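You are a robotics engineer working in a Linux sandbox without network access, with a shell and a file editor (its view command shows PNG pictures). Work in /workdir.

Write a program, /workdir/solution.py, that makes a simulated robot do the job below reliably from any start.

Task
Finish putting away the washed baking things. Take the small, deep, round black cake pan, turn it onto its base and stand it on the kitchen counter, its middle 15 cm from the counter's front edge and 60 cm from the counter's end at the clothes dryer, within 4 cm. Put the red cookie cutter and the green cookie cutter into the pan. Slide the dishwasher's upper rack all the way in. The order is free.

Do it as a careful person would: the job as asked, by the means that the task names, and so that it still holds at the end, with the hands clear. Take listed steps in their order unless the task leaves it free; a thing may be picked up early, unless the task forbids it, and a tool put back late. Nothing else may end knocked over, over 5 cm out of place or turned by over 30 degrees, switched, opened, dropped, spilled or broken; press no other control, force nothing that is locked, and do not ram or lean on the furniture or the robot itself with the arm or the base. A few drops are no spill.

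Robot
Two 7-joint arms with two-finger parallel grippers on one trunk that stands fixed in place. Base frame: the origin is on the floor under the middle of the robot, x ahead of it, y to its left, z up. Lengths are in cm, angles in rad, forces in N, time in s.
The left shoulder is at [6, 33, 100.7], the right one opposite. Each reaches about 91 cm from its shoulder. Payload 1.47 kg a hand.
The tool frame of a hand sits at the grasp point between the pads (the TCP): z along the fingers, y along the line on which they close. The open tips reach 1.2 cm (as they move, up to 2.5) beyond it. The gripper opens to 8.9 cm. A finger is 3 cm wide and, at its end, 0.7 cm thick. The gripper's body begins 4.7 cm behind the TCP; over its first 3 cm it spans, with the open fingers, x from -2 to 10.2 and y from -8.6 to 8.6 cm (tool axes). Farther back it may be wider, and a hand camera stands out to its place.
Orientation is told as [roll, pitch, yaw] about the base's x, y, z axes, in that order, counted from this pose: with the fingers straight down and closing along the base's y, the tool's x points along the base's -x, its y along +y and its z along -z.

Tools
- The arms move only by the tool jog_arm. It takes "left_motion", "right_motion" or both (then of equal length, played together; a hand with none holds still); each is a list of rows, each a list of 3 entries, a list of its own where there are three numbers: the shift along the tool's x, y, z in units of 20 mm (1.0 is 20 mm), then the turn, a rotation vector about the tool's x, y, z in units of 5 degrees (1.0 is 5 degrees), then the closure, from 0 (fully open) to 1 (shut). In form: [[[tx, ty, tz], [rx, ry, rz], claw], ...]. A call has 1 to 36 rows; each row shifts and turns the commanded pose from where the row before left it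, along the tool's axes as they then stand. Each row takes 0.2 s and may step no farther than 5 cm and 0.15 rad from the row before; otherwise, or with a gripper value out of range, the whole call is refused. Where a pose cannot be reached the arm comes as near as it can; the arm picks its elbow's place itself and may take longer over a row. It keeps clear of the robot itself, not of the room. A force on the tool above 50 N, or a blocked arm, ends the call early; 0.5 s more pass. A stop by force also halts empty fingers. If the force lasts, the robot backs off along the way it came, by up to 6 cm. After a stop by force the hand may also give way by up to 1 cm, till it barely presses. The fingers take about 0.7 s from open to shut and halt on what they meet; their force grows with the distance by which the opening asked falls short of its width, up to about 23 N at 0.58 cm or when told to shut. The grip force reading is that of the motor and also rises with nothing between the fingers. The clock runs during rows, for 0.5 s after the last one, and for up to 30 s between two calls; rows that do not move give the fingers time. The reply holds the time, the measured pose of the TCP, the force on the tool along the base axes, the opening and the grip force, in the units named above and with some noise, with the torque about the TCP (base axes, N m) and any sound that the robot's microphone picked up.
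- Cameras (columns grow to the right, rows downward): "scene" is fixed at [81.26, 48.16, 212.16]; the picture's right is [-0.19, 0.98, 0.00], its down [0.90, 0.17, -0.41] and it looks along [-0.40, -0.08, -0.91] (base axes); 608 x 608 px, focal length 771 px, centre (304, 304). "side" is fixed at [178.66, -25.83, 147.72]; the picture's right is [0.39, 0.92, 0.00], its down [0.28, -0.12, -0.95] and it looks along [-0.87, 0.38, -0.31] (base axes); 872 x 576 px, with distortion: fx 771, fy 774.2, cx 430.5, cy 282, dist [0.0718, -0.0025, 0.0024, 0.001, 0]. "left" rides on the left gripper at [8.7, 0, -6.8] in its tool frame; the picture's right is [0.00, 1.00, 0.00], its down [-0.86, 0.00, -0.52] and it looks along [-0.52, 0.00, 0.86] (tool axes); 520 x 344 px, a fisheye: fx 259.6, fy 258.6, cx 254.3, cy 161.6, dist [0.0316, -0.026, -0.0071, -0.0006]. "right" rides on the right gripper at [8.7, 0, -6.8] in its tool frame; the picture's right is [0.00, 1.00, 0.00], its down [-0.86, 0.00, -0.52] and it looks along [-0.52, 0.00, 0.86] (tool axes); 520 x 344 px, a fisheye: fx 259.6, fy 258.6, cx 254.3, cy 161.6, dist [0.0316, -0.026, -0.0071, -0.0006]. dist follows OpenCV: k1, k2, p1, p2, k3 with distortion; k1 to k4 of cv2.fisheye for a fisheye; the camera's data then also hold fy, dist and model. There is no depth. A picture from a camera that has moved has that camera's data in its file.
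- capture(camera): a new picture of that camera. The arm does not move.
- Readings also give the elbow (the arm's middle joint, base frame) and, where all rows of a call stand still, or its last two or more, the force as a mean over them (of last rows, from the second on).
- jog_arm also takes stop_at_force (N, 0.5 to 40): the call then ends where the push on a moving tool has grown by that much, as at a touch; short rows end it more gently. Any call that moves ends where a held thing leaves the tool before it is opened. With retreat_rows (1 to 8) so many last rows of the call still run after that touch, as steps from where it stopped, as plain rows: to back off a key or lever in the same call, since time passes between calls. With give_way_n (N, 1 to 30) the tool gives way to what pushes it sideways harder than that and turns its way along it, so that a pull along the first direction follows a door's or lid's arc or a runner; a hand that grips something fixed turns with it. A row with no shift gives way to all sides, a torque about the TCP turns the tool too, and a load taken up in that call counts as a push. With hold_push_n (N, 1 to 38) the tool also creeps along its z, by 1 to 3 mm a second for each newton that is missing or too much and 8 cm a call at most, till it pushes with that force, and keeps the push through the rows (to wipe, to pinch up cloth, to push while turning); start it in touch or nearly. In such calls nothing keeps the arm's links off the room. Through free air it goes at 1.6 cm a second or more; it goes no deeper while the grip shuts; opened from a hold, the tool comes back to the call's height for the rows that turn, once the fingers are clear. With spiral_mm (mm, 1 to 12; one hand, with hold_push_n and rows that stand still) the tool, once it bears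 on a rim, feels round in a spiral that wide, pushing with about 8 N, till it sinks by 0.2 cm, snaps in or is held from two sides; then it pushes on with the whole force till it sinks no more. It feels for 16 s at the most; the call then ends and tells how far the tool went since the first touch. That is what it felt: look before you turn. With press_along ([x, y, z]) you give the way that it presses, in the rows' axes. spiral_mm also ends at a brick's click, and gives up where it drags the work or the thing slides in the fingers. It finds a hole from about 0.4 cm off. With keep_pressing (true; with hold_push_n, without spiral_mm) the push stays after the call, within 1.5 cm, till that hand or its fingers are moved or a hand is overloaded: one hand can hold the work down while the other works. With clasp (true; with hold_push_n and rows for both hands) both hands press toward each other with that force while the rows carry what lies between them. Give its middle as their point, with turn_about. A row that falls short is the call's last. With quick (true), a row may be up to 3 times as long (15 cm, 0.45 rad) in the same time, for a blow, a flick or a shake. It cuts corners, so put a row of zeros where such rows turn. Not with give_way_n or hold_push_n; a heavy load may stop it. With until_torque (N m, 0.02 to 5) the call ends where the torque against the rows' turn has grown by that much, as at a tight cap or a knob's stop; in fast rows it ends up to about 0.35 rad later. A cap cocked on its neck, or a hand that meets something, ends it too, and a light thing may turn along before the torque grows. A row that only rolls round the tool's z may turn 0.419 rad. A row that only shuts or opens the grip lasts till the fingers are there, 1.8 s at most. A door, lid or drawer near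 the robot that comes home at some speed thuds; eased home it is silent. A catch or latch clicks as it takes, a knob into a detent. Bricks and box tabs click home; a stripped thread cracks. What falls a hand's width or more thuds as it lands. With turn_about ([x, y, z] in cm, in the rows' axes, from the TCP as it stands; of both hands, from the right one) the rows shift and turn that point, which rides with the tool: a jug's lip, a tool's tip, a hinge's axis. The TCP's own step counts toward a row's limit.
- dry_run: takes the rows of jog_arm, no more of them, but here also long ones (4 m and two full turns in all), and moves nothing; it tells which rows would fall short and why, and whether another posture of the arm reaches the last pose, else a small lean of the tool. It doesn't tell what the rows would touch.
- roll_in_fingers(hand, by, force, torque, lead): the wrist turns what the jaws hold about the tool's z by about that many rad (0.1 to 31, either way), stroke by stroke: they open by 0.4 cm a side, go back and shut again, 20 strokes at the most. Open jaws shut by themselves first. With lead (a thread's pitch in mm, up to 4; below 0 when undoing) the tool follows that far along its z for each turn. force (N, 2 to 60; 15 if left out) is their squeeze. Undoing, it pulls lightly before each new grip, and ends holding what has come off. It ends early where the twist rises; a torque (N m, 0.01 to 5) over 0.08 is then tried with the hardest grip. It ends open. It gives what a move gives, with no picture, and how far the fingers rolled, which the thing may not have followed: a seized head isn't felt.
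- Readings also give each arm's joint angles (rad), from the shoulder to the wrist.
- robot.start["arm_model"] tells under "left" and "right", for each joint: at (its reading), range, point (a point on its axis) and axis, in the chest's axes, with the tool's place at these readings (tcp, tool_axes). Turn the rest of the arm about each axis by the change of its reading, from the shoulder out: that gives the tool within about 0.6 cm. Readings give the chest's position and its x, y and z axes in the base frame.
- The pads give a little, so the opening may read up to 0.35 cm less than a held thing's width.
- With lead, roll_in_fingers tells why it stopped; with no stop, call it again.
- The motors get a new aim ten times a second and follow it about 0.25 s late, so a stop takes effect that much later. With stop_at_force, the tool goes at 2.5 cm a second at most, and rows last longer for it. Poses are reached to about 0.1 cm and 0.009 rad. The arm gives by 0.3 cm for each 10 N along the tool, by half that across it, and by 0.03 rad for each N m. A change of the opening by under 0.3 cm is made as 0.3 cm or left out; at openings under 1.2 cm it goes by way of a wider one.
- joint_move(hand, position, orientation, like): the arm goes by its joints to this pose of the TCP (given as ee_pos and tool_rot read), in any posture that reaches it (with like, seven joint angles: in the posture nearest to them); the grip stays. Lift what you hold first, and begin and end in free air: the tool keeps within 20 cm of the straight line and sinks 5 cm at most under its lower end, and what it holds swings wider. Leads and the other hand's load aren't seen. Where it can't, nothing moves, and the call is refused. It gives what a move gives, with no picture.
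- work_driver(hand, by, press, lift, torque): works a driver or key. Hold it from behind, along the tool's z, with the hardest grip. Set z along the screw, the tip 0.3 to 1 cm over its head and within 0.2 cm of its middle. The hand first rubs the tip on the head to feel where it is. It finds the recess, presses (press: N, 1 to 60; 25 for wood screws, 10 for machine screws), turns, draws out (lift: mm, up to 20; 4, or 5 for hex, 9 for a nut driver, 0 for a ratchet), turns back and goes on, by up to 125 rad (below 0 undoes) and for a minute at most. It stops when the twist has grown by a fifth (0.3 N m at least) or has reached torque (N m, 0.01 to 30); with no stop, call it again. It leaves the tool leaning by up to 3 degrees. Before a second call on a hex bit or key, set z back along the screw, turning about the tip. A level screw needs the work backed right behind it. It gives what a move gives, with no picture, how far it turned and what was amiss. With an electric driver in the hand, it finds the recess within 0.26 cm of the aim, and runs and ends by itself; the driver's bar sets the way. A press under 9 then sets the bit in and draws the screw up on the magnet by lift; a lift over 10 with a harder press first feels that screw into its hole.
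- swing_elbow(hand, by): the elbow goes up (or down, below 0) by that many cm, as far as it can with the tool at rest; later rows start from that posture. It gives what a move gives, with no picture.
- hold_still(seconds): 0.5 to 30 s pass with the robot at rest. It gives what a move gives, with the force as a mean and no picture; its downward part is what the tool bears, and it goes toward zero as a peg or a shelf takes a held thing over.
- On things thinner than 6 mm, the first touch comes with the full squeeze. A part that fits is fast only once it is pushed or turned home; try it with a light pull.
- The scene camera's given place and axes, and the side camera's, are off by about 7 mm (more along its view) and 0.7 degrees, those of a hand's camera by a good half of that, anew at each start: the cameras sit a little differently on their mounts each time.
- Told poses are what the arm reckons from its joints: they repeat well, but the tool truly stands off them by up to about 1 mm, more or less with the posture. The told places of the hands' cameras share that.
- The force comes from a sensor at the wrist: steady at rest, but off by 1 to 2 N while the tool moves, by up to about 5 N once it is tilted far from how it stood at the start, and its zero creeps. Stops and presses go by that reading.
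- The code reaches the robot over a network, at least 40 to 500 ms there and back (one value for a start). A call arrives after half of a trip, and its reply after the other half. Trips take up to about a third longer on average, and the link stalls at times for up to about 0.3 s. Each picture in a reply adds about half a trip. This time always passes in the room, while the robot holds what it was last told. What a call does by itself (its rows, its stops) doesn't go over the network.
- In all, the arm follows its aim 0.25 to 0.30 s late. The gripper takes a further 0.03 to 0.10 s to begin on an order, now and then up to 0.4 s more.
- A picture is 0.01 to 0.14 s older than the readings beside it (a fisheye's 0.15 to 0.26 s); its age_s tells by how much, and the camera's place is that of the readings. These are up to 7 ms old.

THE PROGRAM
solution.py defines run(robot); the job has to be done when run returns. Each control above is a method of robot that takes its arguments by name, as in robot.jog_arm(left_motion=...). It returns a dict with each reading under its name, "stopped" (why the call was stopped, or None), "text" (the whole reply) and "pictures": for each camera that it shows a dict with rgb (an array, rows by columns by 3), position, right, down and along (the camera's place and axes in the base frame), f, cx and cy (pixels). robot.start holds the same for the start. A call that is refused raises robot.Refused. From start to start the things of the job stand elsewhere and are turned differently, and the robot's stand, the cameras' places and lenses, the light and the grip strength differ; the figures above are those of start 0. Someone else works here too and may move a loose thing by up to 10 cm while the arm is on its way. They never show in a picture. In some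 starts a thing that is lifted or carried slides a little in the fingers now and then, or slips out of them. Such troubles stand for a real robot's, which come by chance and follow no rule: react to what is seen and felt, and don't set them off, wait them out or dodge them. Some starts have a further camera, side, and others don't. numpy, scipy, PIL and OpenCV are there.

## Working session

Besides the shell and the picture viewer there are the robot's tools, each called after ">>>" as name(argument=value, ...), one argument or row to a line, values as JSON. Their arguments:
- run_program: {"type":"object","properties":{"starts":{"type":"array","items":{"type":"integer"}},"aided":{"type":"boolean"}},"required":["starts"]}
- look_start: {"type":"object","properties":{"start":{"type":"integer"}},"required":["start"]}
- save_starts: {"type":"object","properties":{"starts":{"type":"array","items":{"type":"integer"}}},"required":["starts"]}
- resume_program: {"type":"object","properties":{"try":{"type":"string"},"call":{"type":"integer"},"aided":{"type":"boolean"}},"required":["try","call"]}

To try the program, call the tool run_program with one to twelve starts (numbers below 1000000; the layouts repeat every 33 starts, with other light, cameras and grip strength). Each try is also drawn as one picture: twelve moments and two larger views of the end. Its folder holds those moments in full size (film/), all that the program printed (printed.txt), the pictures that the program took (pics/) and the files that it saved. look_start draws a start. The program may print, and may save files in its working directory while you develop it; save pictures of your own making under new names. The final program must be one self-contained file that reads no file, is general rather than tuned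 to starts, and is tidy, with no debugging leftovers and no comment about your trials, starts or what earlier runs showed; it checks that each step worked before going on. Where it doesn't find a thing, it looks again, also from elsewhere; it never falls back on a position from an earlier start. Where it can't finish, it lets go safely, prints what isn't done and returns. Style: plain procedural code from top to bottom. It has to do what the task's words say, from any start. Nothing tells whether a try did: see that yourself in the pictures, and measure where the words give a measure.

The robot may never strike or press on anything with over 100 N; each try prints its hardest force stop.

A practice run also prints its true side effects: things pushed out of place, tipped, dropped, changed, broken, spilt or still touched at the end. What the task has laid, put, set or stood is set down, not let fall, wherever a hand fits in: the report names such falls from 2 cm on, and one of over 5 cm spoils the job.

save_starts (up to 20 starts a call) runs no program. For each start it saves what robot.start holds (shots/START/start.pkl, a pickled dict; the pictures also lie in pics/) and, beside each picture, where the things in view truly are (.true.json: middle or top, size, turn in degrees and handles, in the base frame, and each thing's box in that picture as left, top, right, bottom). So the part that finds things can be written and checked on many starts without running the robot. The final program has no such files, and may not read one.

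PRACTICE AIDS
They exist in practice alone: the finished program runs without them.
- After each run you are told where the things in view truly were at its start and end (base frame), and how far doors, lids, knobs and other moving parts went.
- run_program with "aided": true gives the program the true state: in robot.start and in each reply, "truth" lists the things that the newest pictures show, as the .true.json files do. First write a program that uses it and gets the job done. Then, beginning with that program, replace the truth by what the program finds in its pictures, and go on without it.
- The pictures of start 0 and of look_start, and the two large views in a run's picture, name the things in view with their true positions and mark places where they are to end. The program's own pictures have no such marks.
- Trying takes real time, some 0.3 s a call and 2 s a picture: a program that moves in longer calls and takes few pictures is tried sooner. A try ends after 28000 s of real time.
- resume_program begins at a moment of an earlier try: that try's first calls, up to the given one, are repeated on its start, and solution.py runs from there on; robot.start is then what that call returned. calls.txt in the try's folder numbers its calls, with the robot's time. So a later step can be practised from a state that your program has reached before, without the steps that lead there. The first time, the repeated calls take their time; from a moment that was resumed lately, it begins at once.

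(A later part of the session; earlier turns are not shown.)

```bash
cd /workdir && ls && tail -c 300 src/50_see.py | cat -A | tail -5 && wc -l src/*.py solution.py && cat build.py
```

```text
base.py
build.py
cam.py
dev.py
ex1.py
ex2.py
inject.py
kin0.py
mock.py
mont.py
moved.py
ov.py
ov2.py
ov3.py
pics
runs
shots
shots.py
solution.py
src
src_b12
src_old
start0
summ.py
t_close.py
t_edge.py
t_end.py
t_fing.py
t_held.py
t_in.py
t_lie.py
t_noway.py
t_pan.py
t_pan2.py
t_pc.py
t_plan.py
t_plan2.py
t_plan3.py
t_rad.py
t_star.py
t_star2.py
truth.py
v
 cv2.GaussianBlur(scores, (0, 0), 1.0)$
    best = np.unravel_index(scores.argmax(), scores.shape)$
    state['dbg'] = scores[best], seen, points[best][:2]$
    debug('cutter', colour, round(float(scores[best]), 2), points[best][:2].round(1))$
    return points[best][:2] if scores[best] > 0.4 else None$
    68 src/10_head.py
    87 src/20_geom.py
   138 src/30_kin.py
   135 src/40_move.py
   209 src/50_see.py
   544 src/60_task.py
    46 src/90_debug.py
  1155 solution.py
  2382 total
import sys,re,glob
parts=[open(f).read() for f in sorted(glob.glob('/workdir/src/[1-8]*.py'))]
s=''.join(parts)
if len(sys.argv)>1 and sys.argv[1]=='final':
    s=''.join(l for l in s.splitlines(True) if not re.match(r"\s*(debug\(|debug_shot\(|state\['dbg|state\.setdefault\('dbg)",l))
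    assert 'debug' not in s and 'dbg' not in s
else: s+=open('/workdir/src/90_debug.py').read()
open('/workdir/solution.py','w').write(s)
```

```bash
cd /workdir && sed -n 1,420p solution.py
```

```text
"""Stands the cake pan on the counter, puts both cookie cutters into it and slides the rack in.

Lengths are in cm. Places are told in the room's frame: its origin lies on the floor under the
counter's front edge, in front of the pan's goal; x runs along the counter away from the dryer,
y into the counter and z up. A pose is a pair (position, matrix with the axes as its columns).
The pan is a pair too: its middle, and its axis, which points out of its opening.
"""
import cv2
import numpy as np
from scipy.ndimage import map_coordinates
from scipy.spatial.transform import Rotation

# The job
GOAL = np.array([0.0, 15.0])
GOAL_FROM_END = 60.0
COLOURS = ("red", "green")
LOOKOUTS = ((5, 12), (25, 6), (10, 22), (-12, 5))   # places on the counter over which a hand looks for a lost thing
MOST_STEPS, MOST_FAILURES = 45, 5

# Sizes of the things and of the furniture
COUNTER_Z, COUNTER_THICKNESS, COUNTER_BEVEL = 91.0, 4.0, 0.8
PAN_RIM, PAN_BASE, PAN_DEPTH = 7.7, 7.35, 4.2
CUTTER_WIDTH, CUTTER_REACH, CUTTER_HEIGHT = 4.8, 3.4, 1.2
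STAR_TIPS, STAR_RADII = {"red": 5, "green": 6}, (2.8, 1.87)
RACK_SIDES, RACK_FLOOR, RACK_TOP = (12.5, 64.5), 65.6, 76.0
RACK_OUT, RACK_SHUT = -28.0, 9.0    # its front at the two ends of its runners

# What the arms keep clear of, as boxes (x from, to, y from, to, z from, to)
FURNITURE = [
    (-60, 200, 0, 70, 87, 91),      # counter top
    (-60, 10, -1, 70, 0, 87),       # drawers
    (67, 200, -1, 70, 0, 87),       # cupboards
    (-140, -61, -14, 70, 0, 94),    # dryer
    (-140, -60, 10, 70, 94, 125),   # things on the dryer
    (-70, 75, 27, 70, 131, 220),    # wall cupboards
    (-39, 3, 28, 70, 122, 131),     # radio
    (-30, -19, 11, 21, 91, 113),    # shaker
    (-60, -30, 11, 70, 91, 116),    # tub and bottles
    (0, 32, 37, 70, 91, 123),       # heater
    (32, 48, 8.5, 40, 91, 93.5),    # brewer: tray
    (32, 48, 20, 40, 91, 118),      # brewer: column
    (32, 48, 6.5, 40, 108, 119),    # brewer: head
    (48, 200, 30, 70, 91, 125),     # pizza pan
    (70, 200, 2, 70, 91, 115),      # basket and bowl
    (8, 69, -62, 5, 0, 55),         # dishwasher door and lower rack
]
RACK = [(*RACK_SIDES, RACK_OUT, 60, 63, 68), (*RACK_SIDES, RACK_OUT, RACK_OUT + 2, 63, RACK_TOP + 0.3),
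        *[(side - 0.5, side + 0.5, RACK_OUT, 60, 63, RACK_TOP + 0.3) for side in RACK_SIDES]]

# The robot
HANDS = ("left", "right")
BEAM = (-14, 15, -48, 48, 68, 74)       # the beam that carries the arms, in the base frame
MAST = (-9, -9, 0, 0, 0, 220, 3)
FULL_GAP, CUTTER_GAP, RIM_GAP = 8.9, 8.4, 3.4
ELBOW_STRAIGHT = 0.5
X, Y, Z = np.eye(3)
TOOL_DOWN = np.diag([-1.0, 1.0, -1.0])
CAMERA = np.array([8.66, 0.0, -6.82])   # a hand's camera and its right, down and along, in the tool's frame
CAMERA_AXES = np.array([[0, -0.856, -0.517], [1, 0, 0], [0, -0.517, 0.856]])
SIGHT = np.array([-0.29, 0, 0.957])     # the middle of the view that the fingers leave free

state = {}


class Trouble(Exception):
    """A step that did not work and may be tried again."""


# ---------------------------------------------------------------- geometry

def unit(v):
    return np.asarray(v, float) / np.linalg.norm(v)


def turn(axis, degrees):
    return Rotation.from_rotvec(unit(axis) * np.radians(degrees)).as_matrix()


def frame(z, x):
    """Axes with this z and with their x as near as can be to the given one."""
    z = unit(z)
    x = unit(x - z * (x @ z))
    return np.column_stack([x, np.cross(z, x), z])


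def upright(yaw, lean):
    """Tool axes with the fingers down, turned about the vertical and leant about their closing line."""
    return turn(Z, yaw) @ TOOL_DOWN @ turn(Y, lean)


def circle(count):
    angles = np.linspace(0, 2 * np.pi, count, endpoint=False)
    return np.column_stack([np.cos(angles), np.sin(angles)])


def grid(xs, ys, z):
    return np.stack(np.meshgrid(xs, ys, [z], indexing="ij"), -1)[:, :, 0]


def box_distance(points, box):
    """The points' distances from a box. A seventh number widens the box by that radius on its four sides."""
    x, y, z = np.moveaxis(np.maximum(0, np.maximum(box[0:6:2] - points, points - box[1:6:2])), -1, 0)
    return np.hypot(np.maximum(0, np.hypot(x, y) - sum(box[6:])), z)


def on_counter(xy, height=0.0):
    return np.array([xy[0], xy[1], COUNTER_Z + height])


def shifted(pose, by):
    return pose[0] + by, pose[1]


def backed_off(pose, by):
    """The pose drawn back along the fingers."""
    return shifted(pose, -by * pose[1][:, 2])


def to_room(points):
    return (np.asarray(points, float) - state["origin"]) @ state["axes"]


def to_base(points):
    return state["origin"] + np.asarray(points, float) @ state["axes"].T


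def move_room(origin, heading):
    """Puts the room's frame at this point and heading (degrees), both told in the frame so far."""
    state["origin"] = to_base([origin[0], origin[1], 0])
    state["axes"] = state["axes"] @ turn(Z, heading)


def tool_pose(hand):
    reading = state["reading"]
    axes = Rotation.from_euler("xyz", reading[hand + "_tool_rot"]).as_matrix() @ TOOL_DOWN
    return to_room(reading[hand + "_ee_pos"]), state["axes"].T @ axes


def other(hand):
    return HANDS[hand == "left"]


def joints(hand):
    return np.array([state["reading"][hand + "_joint angles"]], float)


def gap(hand):
    return state["reading"][hand + "_grip_width"]


def tip_length(opening):
    """How far the finger tips reach beyond the TCP: they swing on links 5.5 cm long."""
    return np.sqrt(5.5 ** 2 - (opening / 2 - 0.9) ** 2) - 3.0


# ---------------------------------------------------------------- model of the arms

def chain(hand, q):
    """For each row of joint angles: the joints' points and axes, and the tool's place and axes."""
    model, chest = state["arms"][hand], state["reading"]["chest position"]
    rot = np.tile(state["axes"].T @ np.transpose(state["reading"]["chest axes"]), (len(q), 1, 1))
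    shift = to_room(chest)
    points, axes = [], []
    for j in range(7):
        points.append(rot @ model["point"][j] + shift)
        axes.append(rot @ model["axis"][j])
        rot = rot @ Rotation.from_rotvec(np.outer(q[:, j] - model["at"][j], model["axis"][j])).as_matrix()
        shift = points[-1] - rot @ model["point"][j]
    return np.stack(points, 1), np.stack(axes, 1), rot @ model["tcp"] + shift, rot @ model["tool_axes"].T


def solve(hand, q, position, axes, rounds):
    """Moves the joints toward the poses by least steps, as the robot does. Gives angles and misses."""
    low, high = state["arms"][hand]["range"].T
    for _ in range(rounds):
        points, spins, tcp, tool = chain(hand, q)
        twist = Rotation.from_matrix(axes @ tool.transpose(0, 2, 1)).as_rotvec()
        error = np.concatenate([position - tcp, 20 * twist], 1)
        rates = np.concatenate([np.cross(spins, tcp[:, None] - points), 20 * spins], 2)
        step = (rates @ np.linalg.solve(rates.transpose(0, 2, 1) @ rates + np.eye(6), error[..., None]))[..., 0]
        step *= np.minimum(1, 0.4 / (np.abs(step).max(1, keepdims=True) + 1e-9))
        q = np.clip(q + step, low, high)
    return q, np.linalg.norm(error, axis=1)


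def arm_balls(hand, q, opening):
    """Centres and radii of balls that cover the arm: 3 on the upper arm, then elbow, forearm and hand."""
    points, spins, tcp, tool = chain(hand, q)
    shoulder, elbow, wrist = points[:, 1], points[:, 3], points[:, 5]
    back = spins[:, 4] * np.sum((elbow - wrist) * spins[:, 4], 1, keepdims=True)
    balls = [(shoulder + (elbow - shoulder) * share, 8.0) for share in (0.0, 0.33, 0.67)]
    for side in (-1, 1):
        balls += [(elbow + side * 6 * spins[:, 3], 7.0), (wrist + 0.85 * back + side * 5 * spins[:, 3], 7.0)]
    balls += [(wrist + 0.65 * back, 6.5), (wrist + 0.45 * back, 5.5)]
    for side in (-1, 1):
        balls += [(wrist + 0.24 * back + side * 3.5 * spins[:, 5], 4.5), (wrist + side * 4.7 * spins[:, 5], 4.8)]
    half = opening / 2
    gripper = [(0, 0, -24.5, 5.0), (0, 0, -20, 4.5), (0, 0, -16, 4.5), (0, 0, -12, 4.6),
               (8.7, 0, -7.5, 2.3), (5.5, 0, -10.5, 1.5), (-4, 0, -9.5, 2.5)]
    for side in (-1, 1):
        gripper += [(0, side * 2.6, -7.8, 3.2), (0, side * (2.6 + half), -4.6, 1.7), (0, side * (1.0 + half), -2, 1.5)]
    balls += [(tcp + tool @ np.array(ball[:3], float), ball[3]) for ball in gripper]
    return np.stack([centre for centre, _ in balls], 1), np.array([radius for _, radius in balls])


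def clearance(hand, q, opening, boxes, other_q):
    """For each row of joint angles, the arm's least distance from the boxes and from the robot itself."""
    centres, radii = arm_balls(hand, q, opening)
    own = to_base(centres)
    others, other_radii = arm_balls(other(hand), other_q, FULL_GAP)
    free = np.min([box_distance(centres, box) for box in boxes] + [box_distance(own, BEAM), box_distance(own, MAST)], 0)
    free = np.minimum(free, (np.linalg.norm(centres[:, :, None] - others[0], axis=-1) - other_radii).min(2) - 2)
    root = np.concatenate([centres[:, :1] - np.outer([8, 16, 24], Z), centres[:, :3]], 1)
    folded = np.linalg.norm(centres[:, 10:, None] - root[:, None], axis=-1).min(2) - 7.5
    free[:, 10:] = np.minimum(free[:, 10:], folded)
    return (free - radii)[:, 1:].min(1)


def postures(hand):
    """The arm's joint angles as they are, and others with the elbow high, to search from."""
    side = 1 if hand == "left" else -1
    others = [[base, -0.2, swing, 1.7, wrist, bend, roll]
              for base, swing in ((-0.7 * side, 0.2 * side), (0.7 * side, -0.2 * side))
              for wrist, bend in ((0, 1.4), (-1.6, 0.9), (1.6, 0.9), (0, -0.6)) for roll in (-2.0, 0.0, 2.0)]
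    return np.concatenate([joints(hand), others])


def plan(hands, options, opening, boxes, from_here=False):
    """Rates options (cost, poses to pass in straight lines, choice) by reach and clearance.

    Gives those that work as (cost, hand, joint angles at the first pose, poses, choice), the best first.
    With from_here the way begins at the arm's present posture. The other arm is taken to be at rest.
    """
    rated = []
    for hand in hands if options else ():
        ways = [[tool_pose(hand)] * from_here + list(poses) for _, poses, _ in options]
        seeds = joints(hand) if from_here else postures(hand)
        which = np.repeat(np.arange(len(options)), len(seeds))
        places = np.array([[pose[0] for pose in way] for way in ways])[which]
        axes = np.array([[pose[1] for pose in way] for way in ways])[which]
        q, miss = solve(hand, np.tile(seeds, (len(options), 1)), places[:, 0], axes[:, 0], 25)
        first, least, slack = q, np.full(len(q), 99.0), np.full(len(q), 99.0)
        low, high = state["arms"][hand]["range"].T
        low = np.where(np.arange(7) == 3, ELBOW_STRAIGHT, low)
        steps = [(0, 0.0)] * (not from_here)
        for leg in range(1, places.shape[1]):
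            length = np.linalg.norm(places[:, leg] - places[:, leg - 1], axis=1).max()
            angle = Rotation.from_matrix(axes[:, leg] @ axes[:, leg - 1].transpose(0, 2, 1)).magnitude().max()
            count = int(max(length / 3, angle / 0.15)) + 1
            steps += [(leg, left / count) for left in range(count - 1, -1, -1)]
        for leg, left in steps:
            twist = Rotation.from_matrix(axes[:, leg - 1] @ axes[:, leg].transpose(0, 2, 1)).as_rotvec()
            before = q
            q, miss = solve(hand, q, places[:, leg] + left * (places[:, leg - 1] - places[:, leg]),
                            Rotation.from_rotvec(left * twist).as_matrix() @ axes[:, leg], 4)
            least = np.minimum(least, clearance(hand, q, opening, boxes, state["rest"][other(hand)]))
            slack = np.minimum(slack, np.minimum(q - low, high - q).min(1))
            keep = (miss < 0.2) & (least > 0.7) & (slack > 0.03) & (np.abs(q - before).max(1) < 0.6)
            q, first, least, slack = q[keep], first[keep], least[keep], slack[keep]
            which, places, axes = which[keep], places[keep], axes[keep]
            if not len(q):
                break
        if len(q):
            elbow = chain(hand, first)[0][:, 3, 2] - state["reading"]["chest position"][2]
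            costs = (np.maximum(0, 4 - least) + 8 * np.maximum(0, 0.35 - slack) + 0.1 * np.maximum(0, 10 - elbow)
                     + 0.15 * np.abs(first - joints(hand)).sum(1))
            for k, cost, start in zip(which, costs, first):
                rated.append((options[k][0] + cost, hand, start, *options[k][1:]))
    return sorted(rated, key=lambda entry: entry[0])


def route(hand, target, boxes, attempt):
    """Joint angles to pass on a clear way to the target angles, or None. Later attempts give detours."""
    here, opening = joints(hand)[0], gap(hand)
    low, high = state["arms"][hand]["range"].T
    ends = clearance(hand, np.array([here, target]), opening, boxes, joints(other(hand)))
    random = np.random.default_rng(attempt)
    for spread, count in ((0.0, 1), (0.3, 100), (0.7, 200), (1.2, 200))[attempt:]:
        stops = np.linspace(here, target, 4) + np.zeros((count, 1, 1))
        stops[:, 1:3] += spread * (random.normal(size=(count, 1, 7)) + 0.3 * random.normal(size=(count, 2, 7)))
        stops[:, 1:3] = np.clip(stops[:, 1:3], low + 0.05, high - 0.05)
        lengths = np.linalg.norm(np.diff(stops, axis=1), axis=2)
        dense = np.linspace(stops[:, :-1], stops[:, 1:], int(lengths.max() / 0.15) + 3, axis=2).reshape(count, -1, 7)
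        free = clearance(hand, dense.reshape(-1, 7), opening, boxes, joints(other(hand))).reshape(count, -1)
        need = np.minimum(ends[0] - 0.3 + 4 * np.linalg.norm(dense - here, axis=2),
                          ends[1] - 0.3 + 4 * np.linalg.norm(dense - target, axis=2))
        clear = (free > np.minimum(need, 4.0)).all(1)
        if clear.any():
            best = stops[clear][lengths[clear].sum(1).argmin()]
            return best[1:] if spread else best[-1:]
    return None


# ---------------------------------------------------------------- moving

def room_boxes():
    """The furniture and the rack; while the counter's end is unknown, each may be anywhere along the counter."""
    if not state["end_found"]:
        return [(-300, 300, *box[2:]) for box in FURNITURE + RACK]
    return FURNITURE + ([] if state["rack_shut"] else RACK)


def pan_boxes():
    """The pan or, while its place is unknown, the room that it may take up on the counter and in the rack."""
    if state["pan"] is None:
        return [(-18, 31, 0, 37, COUNTER_Z, COUNTER_Z + PAN_DEPTH),
                (*RACK_SIDES, RACK_OUT, 0, 63, RACK_FLOOR + 2 * PAN_RIM)]
    centre, axis = state["pan"]
    flat = abs(axis[2]) > 0.99
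    half = PAN_RIM * np.sqrt(np.maximum(0, 1 - axis ** 2)) * (not flat) + PAN_DEPTH / 2 * np.abs(axis)
    return [(*np.column_stack([centre - half, centre + half]).ravel(), PAN_RIM * flat)]


def cutter_boxes(but=None):
    return [(x, x, y, y, COUNTER_Z, COUNTER_Z + CUTTER_HEIGHT, CUTTER_REACH)
            for colour, (x, y) in state["cutters"].items() if colour != but]


def closure(opening):
    return float(np.clip(1 - opening / FULL_GAP, 0, 1))


def rows_through(hand, poses, opening, pace):
    """Rows for straight lines from the tool's pose through the poses, in steps of up to pace cm."""
    place, axes = tool_pose(hand)
    rows = []
    for next_place, next_axes in poses:
        twist = Rotation.from_matrix(axes.T @ next_axes).as_rotvec()
        count = int(max(np.linalg.norm(next_place - place) / pace, np.linalg.norm(twist) / min(0.05 * pace, 0.14))) + 1
        for _ in range(count):
            shift = axes.T @ (next_place - place) / count
            rows.append([(shift / 2).tolist(), (np.degrees(twist) / count / 5).tolist(), closure(opening)])
            axes = axes @ Rotation.from_rotvec(twist / count).as_matrix()
        place = next_place
    return rows


def jog(hand, rows, **limits):
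    """Plays the rows. Gives the reason if they were stopped early."""
    for first in range(0, len(rows), 36):
        state["reading"] = state["robot"].jog_arm(**{hand + "_motion": rows[first:first + 36]}, **limits)
        if state["reading"]["stopped"]:
            return state["reading"]["stopped"]
    return None


def glide(hand, poses, pace=3.0, **limits):
    """Moves through the poses with the grip as it is, and checks that the tool arrives."""
    stopped = jog(hand, rows_through(hand, poses, state["opening"][hand], pace), **limits)
    if stopped:
        raise Trouble(f"the {hand} arm was stopped: {stopped}")
    if np.linalg.norm(tool_pose(hand)[0] - poses[-1][0]) > 1.0:
        raise Trouble(f"the {hand} hand fell short")


def touch(hand, pose, force, pace=0.4):
    """Moves toward the pose until the tool meets something. Tells whether it did."""
    return bool(jog(hand, rows_through(hand, [pose], state["opening"][hand], pace), stop_at_force=force))


def grip(hand, opening):
    state["opening"][hand] = opening
    jog(hand, [[[0, 0, 0], [0, 0, 0], closure(opening)]] * 2)


def swing(hand, stops):
    """Takes the arm through these joint angles in short hops. Tells whether the robot accepted them all."""
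    for stop in stops:
        here = joints(hand)[0]
        hops = np.linspace(here, stop, int(np.abs(stop - here).max() / 0.7) + 2)[1:]
        _, _, places, axes = chain(hand, hops)
        for q, place, tool in zip(hops, places, axes):
            angles = Rotation.from_matrix(state["axes"] @ tool @ TOOL_DOWN).as_euler("xyz")
            try:
                state["reading"] = state["robot"].joint_move(
                    hand=hand, position=to_base(place).tolist(), orientation=angles.tolist(), like=q.tolist())
            except state["robot"].Refused:
                return False
            if state["reading"]["stopped"]:
                raise Trouble(f"the {hand} arm was stopped: {state['reading']['stopped']}")
    return True


def travel(hand, target):
    """Takes an empty hand's arm to these joint angles on a clear way. Tells whether it got there."""
    for attempt in range(3):
        stops = route(hand, target, room_boxes() + pan_boxes(), attempt)
        if stops is None:
            return False
        if swing(hand, stops):
            return True
    return False


def choose_rest(hand):
    """Finds a posture in which the arm is high and out of the way, at its own side of the robot."""
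    side = 1 if hand == "left" else -1
    shoulder = chain(hand, joints(hand))[0][0, 1]
    options = []
    for outward in (0, 20, 40, 60):
        away = state["axes"].T @ turn(Z, side * outward) @ X
        options.append((-outward / 20, [(shoulder + 30 * away + 22 * Z, frame(-Z, turn(Z, side * 90) @ away))], None))
    for _, _, q, _, _ in plan([hand], options, FULL_GAP, room_boxes())[:1]:
        state["rest"][hand] = q[None]


def park(hand):
    if np.abs(joints(hand) - state["rest"][hand]).max() > 0.2 and not travel(hand, state["rest"][hand][0]):
        raise Trouble(f"the {hand} arm has no clear way to its resting place")


def go_to_best(options, opening, boxes, purpose):
    """Takes an empty hand to the first pose of the best option. Gives the hand and the option's choice."""
    tried = []
    for _, hand, start, _, choice in plan(HANDS, options, opening, boxes):
        if len(tried) < 8 and all(np.abs(start - earlier).max() > 0.25 for earlier in tried):
            tried.append(start)
            park(other(hand))
            if travel(hand, start):
                grip(hand, opening)
```

```bash
cd /workdir && sed -n 420,800p solution.py
```

```text
                grip(hand, opening)
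                return hand, choice
    raise Trouble(f"no arm has a clear way to {purpose}")


# ---------------------------------------------------------------- seeing

def camera_axes(picture):
    return state["axes"].T @ np.column_stack([picture["right"], picture["down"], picture["along"]])


def prepared(picture, camera):
    """The picture with its log colours, the camera's true place and a mask of where no gripper shows."""
    height, width = picture["rgb"].shape[:2]
    picture = dict(picture, camera=camera, clear=np.ones((height, width), bool),
                   log=np.log(picture["rgb"].astype(np.float32) + 8))
    if camera in HANDS:
        if camera not in state["mounts"] and gap(camera) > 3:
            measure_mount(picture, camera)
        error = state["axes"] @ camera_axes(picture) @ state["mounts"].get(camera, np.zeros(3))
        down, across = np.mgrid[:height, :width] - np.array([picture["cy"], picture["cx"]])[:, None, None]
        beside = np.maximum(0, np.abs(across) - 35 - 11 * gap(camera))
        clear = (down < np.minimum(25 + 1.2 * beside, 100)) & (np.hypot(down, across) < 1.06 * picture["f"])
        picture.update(position=picture["position"] + error, clear=clear)
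    return picture


def look(camera):
    return prepared(state["robot"].capture(camera=camera)["pictures"][camera], camera)


def measure_mount(picture, hand):
    """Notes how far a hand's camera sits off its told place, from where the fingers' two screws show."""
    axes = camera_axes(picture) @ CAMERA_AXES.T
    screw = np.array([1.5, gap(hand) / 2 + 1.0, tip_length(gap(hand)) - 4.62]) - CAMERA
    span = np.arange(-1.6, 1.6, 0.04)
    window, ring = grid(span, span, 0).reshape(-1, 3)[:, [2, 0, 1]], np.column_stack([np.zeros(16), circle(16)])
    camera, layer = to_room(picture["position"]), brightness(picture)
    seen = []
    for side in (-1, 1):
        spots = screw * [1, side, 1] + window
        head, groove, wide_groove, link = (sample(picture, layer, camera + (spots[:, None] + radius * ring) @ axes.T)
                                           for radius in (0.2, 0.33, 0.39, 0.52))
        scores = np.nansum(np.clip(np.minimum(head, link) - np.minimum(groove, wide_groove), -0.2, 0.2), 1) / len(ring)
        if scores.max() > 0.12:
            seen.append(spots[scores.argmax()])
    if len(seen) == 2 and abs(seen[0][2] - seen[1][2]) < 0.2:
        scale = (seen[1][1] - seen[0][1]) / (2 * screw[1])
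        state["mounts"][hand] = (screw * [1, 0, 1] - np.mean(seen, 0) / scale) @ CAMERA_AXES


def pixels_of(picture, points):
    """Rows and columns at which points of the room show."""
    x, y, z = np.moveaxis((points - to_room(picture["position"])) @ camera_axes(picture), -1, 0)
    if picture.get("model") == "fisheye":
        radius = np.hypot(x, y) + 1e-9
        angle = np.arctan2(radius, z)
        scale = angle * np.polyval([*picture["dist"][::-1], 1], np.minimum(angle, 1.3) ** 2) / radius
    else:
        scale = 1 / np.maximum(z, 1e-3)
    return np.stack([picture["cy"] + picture.get("fy", picture["f"]) * y * scale,
                     picture["cx"] + picture["f"] * x * scale])


def sample(picture, layer, points):
    """A layer's values where these points show, and NaN where they are out of view."""
    return map_coordinates(np.where(picture["clear"], layer, np.nan), pixels_of(picture, points), order=1, cval=np.nan)


def brightness(picture):
    return cv2.GaussianBlur(picture["log"].mean(2), (0, 0), 0.7)


def edge_scores(picture, headings, distances):
    """For lines at these headings and distances from the origin: how clearly the dark counter begins there."""
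    span = np.arange(-150, 150, 0.4)
    top_view = sample(picture, brightness(picture), grid(span, span, COUNTER_Z)).astype(np.float32)
    camera = to_room(picture["position"])
    shrink = (camera[2] - COUNTER_Z) / (camera[2] - COUNTER_Z + COUNTER_THICKNESS)
    scores = []
    for heading in headings:
        axes = turn(Z, heading)
        foot = (camera @ axes)[1]
        # From in front, the dark begins at the top's lower edge.
        lines = np.minimum(distances, foot + (distances - foot) * shrink)
        strips = []
        for across in (-0.3, 0.2, 1.2, 2.2, 4.2, 6.2):
            cells = ((grid(np.arange(-110, 110, 2.5), lines + across, 0) @ axes.T - span[0]) / 0.4).astype(np.float32)
            strips.append(cv2.remap(top_view, cells[..., 1], cells[..., 0], cv2.INTER_LINEAR))
        scores.append(np.nansum(np.clip(np.max(strips[:2], 0) - np.max(strips[2:], 0), -0.3, 0.4), 0))
    return np.array(scores)


def find_front_edge(pictures, headings, distances):
    """The heading (degrees) and the distance of the counter's front edge, or None."""
    scores = sum(cv2.dilate(edge_scores(picture, headings, distances), np.ones((3, 5))) for picture in pictures)
    scores = cv2.GaussianBlur(scores, (0, 0), 1.5)
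    k, j = np.unravel_index(scores.argmax(), scores.shape)
    return (headings[k], distances[j]) if scores[k, j] > 4 * len(pictures) else None


def find_counter_end(picture):
    """Where the dark counter ends, or None. Beyond its end lie the dryer's shaded side and then its bright top."""
    xs = np.arange(-130, 20, 0.25)
    seen = np.median(sample(picture, brightness(picture), grid(xs, np.arange(1.5, 7), COUNTER_Z)), 1)
    windows = np.lib.stride_tricks.sliding_window_view(seen, 52)
    dryer, counter = np.median(windows[:, :12], 1), windows[:, 20:].max(1)
    steps = np.nan_to_num(dryer - counter)
    if steps.max() < 0.4:
        return None
    best = steps.argmax()
    top_edge = np.flatnonzero(windows[best] > (dryer[best] + counter[best]) / 2)[-1]
    ends = best + top_edge + np.arange(13, 27)
    return xs[ends[np.argmax(seen[ends - 2] - seen[ends + 2])]] - COUNTER_BEVEL


def pan_edges(picture, centres, axes):
    """For each pan pose: pixels on its outline and its floor's edge, the way to their brighter side, and which show."""
    first = np.cross(axes, [0.1, 1.0, 0.2])
    first /= np.linalg.norm(first, axis=1, keepdims=True)
    ways = circle(40)
    radials = ways @ np.stack([first, np.cross(axes, first)], 1)
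    top, bottom = (centres[:, None] + side * axes[:, None] * PAN_DEPTH / 2 for side in (1, -1))
    rim, floor = top + PAN_RIM * radials, bottom + PAN_BASE * radials
    pixels = np.moveaxis(pixels_of(picture, np.concatenate([rim, floor], 1)), 0, -1)
    middle = pixels.mean(1, keepdims=True)
    limits = ((pixels - middle) @ ways.T).max(1)[:, None] / np.maximum(ways @ ways.T, 1e-3)
    outline, outward = middle + limits.min(2)[..., None] * ways, ways[limits.argmin(2)]

    floor_edge = pixels[:, len(ways):]
    inward = floor_edge.mean(1, keepdims=True) - floor_edge
    inward /= np.linalg.norm(inward, axis=2, keepdims=True) + 1e-9
    sight = to_room(picture["position"]) - floor
    height = np.maximum(1e-3, np.sum(sight * axes[:, None], 2, keepdims=True))
    shows = np.linalg.norm(floor + sight * PAN_DEPTH / height - top, axis=2) < PAN_RIM - 0.4
    return np.hstack([outline, floor_edge]), np.hstack([outward, inward]), np.hstack([np.ones_like(shows), shows])


def pan_scores(picture, centres, axes, blur):
    """How well each pan pose fits the picture, when that is blurred by so many cm."""
    width = max(1.5, blur * picture["f"] / np.linalg.norm(centres.mean(0) - to_room(picture["position"])))
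    layer = np.where(picture["clear"], cv2.GaussianBlur(picture["log"][..., 0], (0, 0), width / 2), np.nan)
    edge, brighter, shows = pan_edges(picture, centres, axes)
    bright, dark = (map_coordinates(layer, np.moveaxis(edge + side * width * brighter, -1, 0), order=1, cval=np.nan)
                    for side in (1, -1))
    return 2 * np.nansum(np.tanh((bright - dark) / 0.4) * shows, 1) / shows.shape[1]


def fit_pan(picture, pan, spread, sway):
    """The pan's pose near the given one that fits the picture best, and the score of that fit.

    The search spreads by so many cm along the room's axes, and sways the pan's axis by so many rad.
    """
    random = np.random.default_rng(0)
    guess, scale = np.concatenate(pan), np.concatenate([spread, [sway] * 3])
    mean, covariance = np.zeros(6), np.eye(6)
    for blur in np.geomspace(0.6, 0.12, 12):
        offsets = random.multivariate_normal(mean, covariance, 500)
        centres, axes = np.split(guess + offsets * scale, 2, axis=1)
        axes /= np.linalg.norm(axes, axis=1, keepdims=True)
        scores = pan_scores(picture, centres, axes, blur)
        best = np.argsort(0.01 * np.sum(offsets ** 2, 1) - scores)[:40]
        mean, covariance = offsets[best].mean(0), 0.3 * covariance + np.cov(offsets[best].T)
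    return (centres[best].mean(0), unit(axes[best].mean(0))), scores[best].mean()


def search_pan(picture, spots, axes):
    """The pan's pose that fits best of all these places and axes, and the score of that fit."""
    spots = spots.reshape(-1, 3)
    centres, axes = np.repeat(spots, len(axes), 0), np.tile(axes, (len(spots), 1))
    best = np.concatenate([pan_scores(picture, centres[k:k + 2000], axes[k:k + 2000], 0.9)
                           for k in range(0, len(axes), 2000)]).argmax()
    if axes[best, 2] > 0.99:
        return fit_pan(picture, (centres[best], Z), [1.2, 1.2, 0], 0)
    fits = [fit_pan(picture, (centres[best], axes[best] * [side, side, 1]), [1.2, 1.2, 0.2], 0.1) for side in (1, -1)]
    return max(fits, key=lambda fit: fit[1])


def tint(picture, colour):
    """How strongly each pixel has the cutter's colour, from 0 to 1."""
    red, green, blue = cv2.GaussianBlur(picture["log"], (0, 0), 0.7).transpose(2, 0, 1)
    if colour == "red":
        return np.clip((red - green - 0.8 * np.maximum(0, green - blue) - 0.25) / 0.25, 0, 1)
    return np.clip((green - np.maximum(red, blue) - 0.04) / 0.14, 0, 1)


def star_filter(tips, angle, step):
    """A filter that answers to the outline of a star with so many tips, turned by this angle (rad)."""
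    angles = angle + np.arange(2 * tips) * np.pi / tips
    corners = 25 + np.resize(STAR_RADII, 2 * tips)[:, None] / step * np.column_stack([np.cos(angles), np.sin(angles)])
    drawn = cv2.polylines(np.ones((51, 51), np.uint8), [np.round(16 * corners).astype(np.int32)], True, 0, shift=4)
    off = step * cv2.distanceTransform(drawn, cv2.DIST_L2, 5)
    on, beside = np.exp(-(off / 0.25) ** 2), (off > 0.7) & (off < 1.7)
    return on / on.sum() - beside / beside.sum()


def spot_cutter(picture, colour, height=0.0):
    """The middle of the cutter, found as a star of its colour at this height over the counter, or None."""
    step, tips = 0.2, STAR_TIPS[colour]
    points = grid(np.arange(-25, 62, step), np.arange(-5, 42, step), COUNTER_Z + height + 0.8)
    whole = dict(picture, clear=np.ones_like(picture["clear"]))
    seen = np.nan_to_num(sample(whole, tint(picture, colour), points))
    scores = np.max([cv2.filter2D(seen, -1, star_filter(tips, angle, step), borderType=cv2.BORDER_CONSTANT)
                     for angle in np.linspace(0, 2 * np.pi / tips, 10, endpoint=False)], 0)
    scores = cv2.GaussianBlur(scores, (0, 0), 1.0)
    best = np.unravel_index(scores.argmax(), scores.shape)
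    return points[best][:2] if scores[best] > 0.4 else None
# ---------------------------------------------------------------- looking round

def look_down_on(target, distance, purpose, wish=lambda axes: 0.0):
    """Takes a hand's camera to this distance from the target and gives its picture. The wish adds to a view's cost."""
    options = []
    for yaw in range(0, 360, 30):
        for lean in (17, 0, 34, -17, 51):
            axes = upright(yaw, lean)
            place = target - axes @ (distance * SIGHT + CAMERA)
            options.append((((lean - 17) / 14) ** 2 + wish(axes), [(place, axes)], None))
    hand, _ = go_to_best(options, CUTTER_GAP, room_boxes() + pan_boxes(), purpose)
    return look(hand)


def wide_along_counter(axes):
    return 8 * axes[1, 1] ** 2


def aslant_across_rack(axes):
    return 25 * abs(0.55 - (axes @ SIGHT)[0])


def find_room():
    """Sets the room's frame by the counter's front edge and by its end at the dryer."""
    headings, distances = np.arange(-180, 180, 0.75), np.arange(20, 90, 0.5)
    pictures = [prepared(state["robot"].start["pictures"][camera], camera) for camera in ("scene", *HANDS)]
    edge = find_front_edge(pictures, headings, distances)
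    if edge is None:
        for hand in HANDS:
            glide(hand, [(tool_pose(hand)[0] + 10 * Z, tool_pose(hand)[1] @ turn(Z, 30))])
        edge = find_front_edge([look(camera) for camera in ("scene", *HANDS)], headings, distances)
    if edge is None:
        raise Trouble("the counter's front edge is not to be seen")
    move_room(turn(Z, edge[0]) @ Y * edge[1], edge[0])

    for along in (-28, -48, -8, -68):
        picture = look_down_on(on_counter([along, 0]), 46, "a view of the counter's end", wide_along_counter)
        end = find_counter_end(picture)
        if end is not None:
            move_room([end + GOAL_FROM_END, 0], 0)
            state["end_found"] = True
            break
    else:
        raise Trouble("the counter's end is not to be seen")
    for hand in HANDS:
        choose_rest(hand)

    pictures = [picture, look_down_on(on_counter([22, 2]), 40, "a view of the counter", wide_along_counter)]
    edge = find_front_edge(pictures, np.arange(-3, 3, 0.2), np.arange(-4, 4, 0.2))
    if edge is not None:
        move_room([0, edge[1]], edge[0])
        end = find_counter_end(picture)
        move_room([0 if end is None else end + GOAL_FROM_END, 0], 0)
    note_cutters(pictures[1])


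def note_cutters(picture):
    """Notes the cutters that show and gives their colours. The far scene camera corrects no known place by a little."""
    slack = 0 if picture["camera"] in HANDS else 3.5
    seen = []
    for colour in COLOURS:
        xy = spot_cutter(picture, colour)
        if xy is not None:
            seen.append(colour)
            if np.linalg.norm(xy - state["cutters"].get(colour, np.inf)) > slack:
                state["cutters"][colour] = xy
    return seen


def find_cutter(colour):
    """Looks for a cutter with the scene camera, then from over several parts of the counter."""
    for hand in HANDS:
        park(hand)
    if colour in note_cutters(look("scene")):
        return
    for xy in LOOKOUTS:
        if colour in note_cutters(look_down_on(on_counter(xy), 36, "a view of the counter", wide_along_counter)):
            return
    raise Trouble(f"the {colour} cutter is not to be seen")


def pan_in_rack(picture):
    """The pan, standing on its edge or lying on its base in the rack, or None."""
    xs, sideways = np.arange(RACK_SIDES[0] + 3, RACK_SIDES[1] - 2, 1.5), np.column_stack([circle(18), np.zeros(18)])
    on_edge = search_pan(picture, grid(xs, np.arange(-22, -3, 1.5), RACK_FLOOR + PAN_RIM), sideways)
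    lying = search_pan(picture, grid(xs, np.arange(-20, 2.0), RACK_FLOOR + PAN_DEPTH / 2), Z[None])
    pan, score = max(on_edge, lying, key=lambda fit: fit[1])
    return pan if score > 0.6 else None


def pan_on_counter(picture):
    spots = grid(np.arange(-14, 30, 0.8), np.arange(2, 32, 0.8), COUNTER_Z + PAN_DEPTH / 2)
    pan, score = search_pan(picture, spots, Z[None])
    return pan if score > 0.45 else None


def find_pan():
    """Looks for the pan in the rack and on the counter."""
    for hand in HANDS:
        park(hand)
    scene = look("scene")
    note_cutters(scene)
    guess = pan_in_rack(scene)
    middle = np.array([np.mean(RACK_SIDES), RACK_OUT / 2, RACK_FLOOR + PAN_RIM])
    picture = look_down_on(guess[0] if guess else middle, 40, "a view of the rack", aslant_across_rack)
    state["pan"] = pan_in_rack(picture) or guess
    for xy in LOOKOUTS:
        if state["pan"] is None:
            state["to_check"] = np.array(xy)
            check_counter()
    if state["pan"] is None:
        raise Trouble("the pan is not to be seen")


def check_counter():
    """Looks down on the part of the counter that was worked at, and notes the pan and the cutters."""
    xy = state["to_check"]
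    picture = look_down_on(on_counter(xy), 32, "a view of the counter")
    state["to_check"] = None
    if state["pan"] is None or is_standing():
        state["pan"] = pan_on_counter(picture)
    seen = note_cutters(picture)
    for colour in set(state["cutters"]) - set(seen):
        if np.linalg.norm(state["cutters"][colour] - xy) < PAN_RIM:
            del state["cutters"][colour]


# ---------------------------------------------------------------- holding and letting go

def finger_points(opening):
    """Points along the fingers' outer edges and along the lower edge of the gripper's body, in the tool's frame."""
    back = np.linspace(0, 6, 11)
    wide = opening / 2 + np.interp(back, [0, 3, 4.4, 6], [0.7, 1.0, 1.6, 2.6])
    edges = [np.column_stack([np.full(11, x), side * wide, tip_length(opening) - back])
             for x in (-1.4, 0, 1.4) for side in (-1, 1)]
    return np.concatenate(edges + [grid([-2.2], np.linspace(-5, 5, 11), -4.7)[0]])


def finger_room(pose, opening, colour=None):
    """The fingers' least distance from the pan's wall and from what else is on the counter, but for this cutter."""
    points = pose[0] + finger_points(opening) @ pose[1].T
    room = min(box_distance(points, box).min() for box in FURNITURE[1:] + cutter_boxes(colour))
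    if colour and is_standing():
        off_wall = np.linalg.norm(points[:, :2] - state["pan"][0][:2], axis=1) - (PAN_RIM + PAN_BASE) / 2
        room = min(room, np.hypot(off_wall, np.maximum(0, points[:, 2] - COUNTER_Z - PAN_DEPTH)).min() - 0.3)
    return room


def holds(hand):
    return state["opening"][hand] == 0 and gap(hand) > 0.15


def begin_work(hand):
    """Notes the hand's pose as the start of its trail, which is the way back if the step fails."""
    state["working"], state["trail"] = hand, [tool_pose(hand)]


def carry(hand, poses, pace):
    """Moves a held thing through the poses and checks that it is still there."""
    for pose in poses:
        state["trail"].append(tool_pose(hand))
        glide(hand, [pose], pace)
    if not holds(hand):
        raise Trouble(f"the {hand} hand has lost its hold")


def let_go():
    """After a failed step: puts what the working hand still holds back where it was, and takes the hand away."""
    hand, state["working"] = state["working"], None
    if hand is None:
        return
    start, *carried_from = state["trail"]
    if state["opening"][hand] == 0:
        grip(hand, 0)
```

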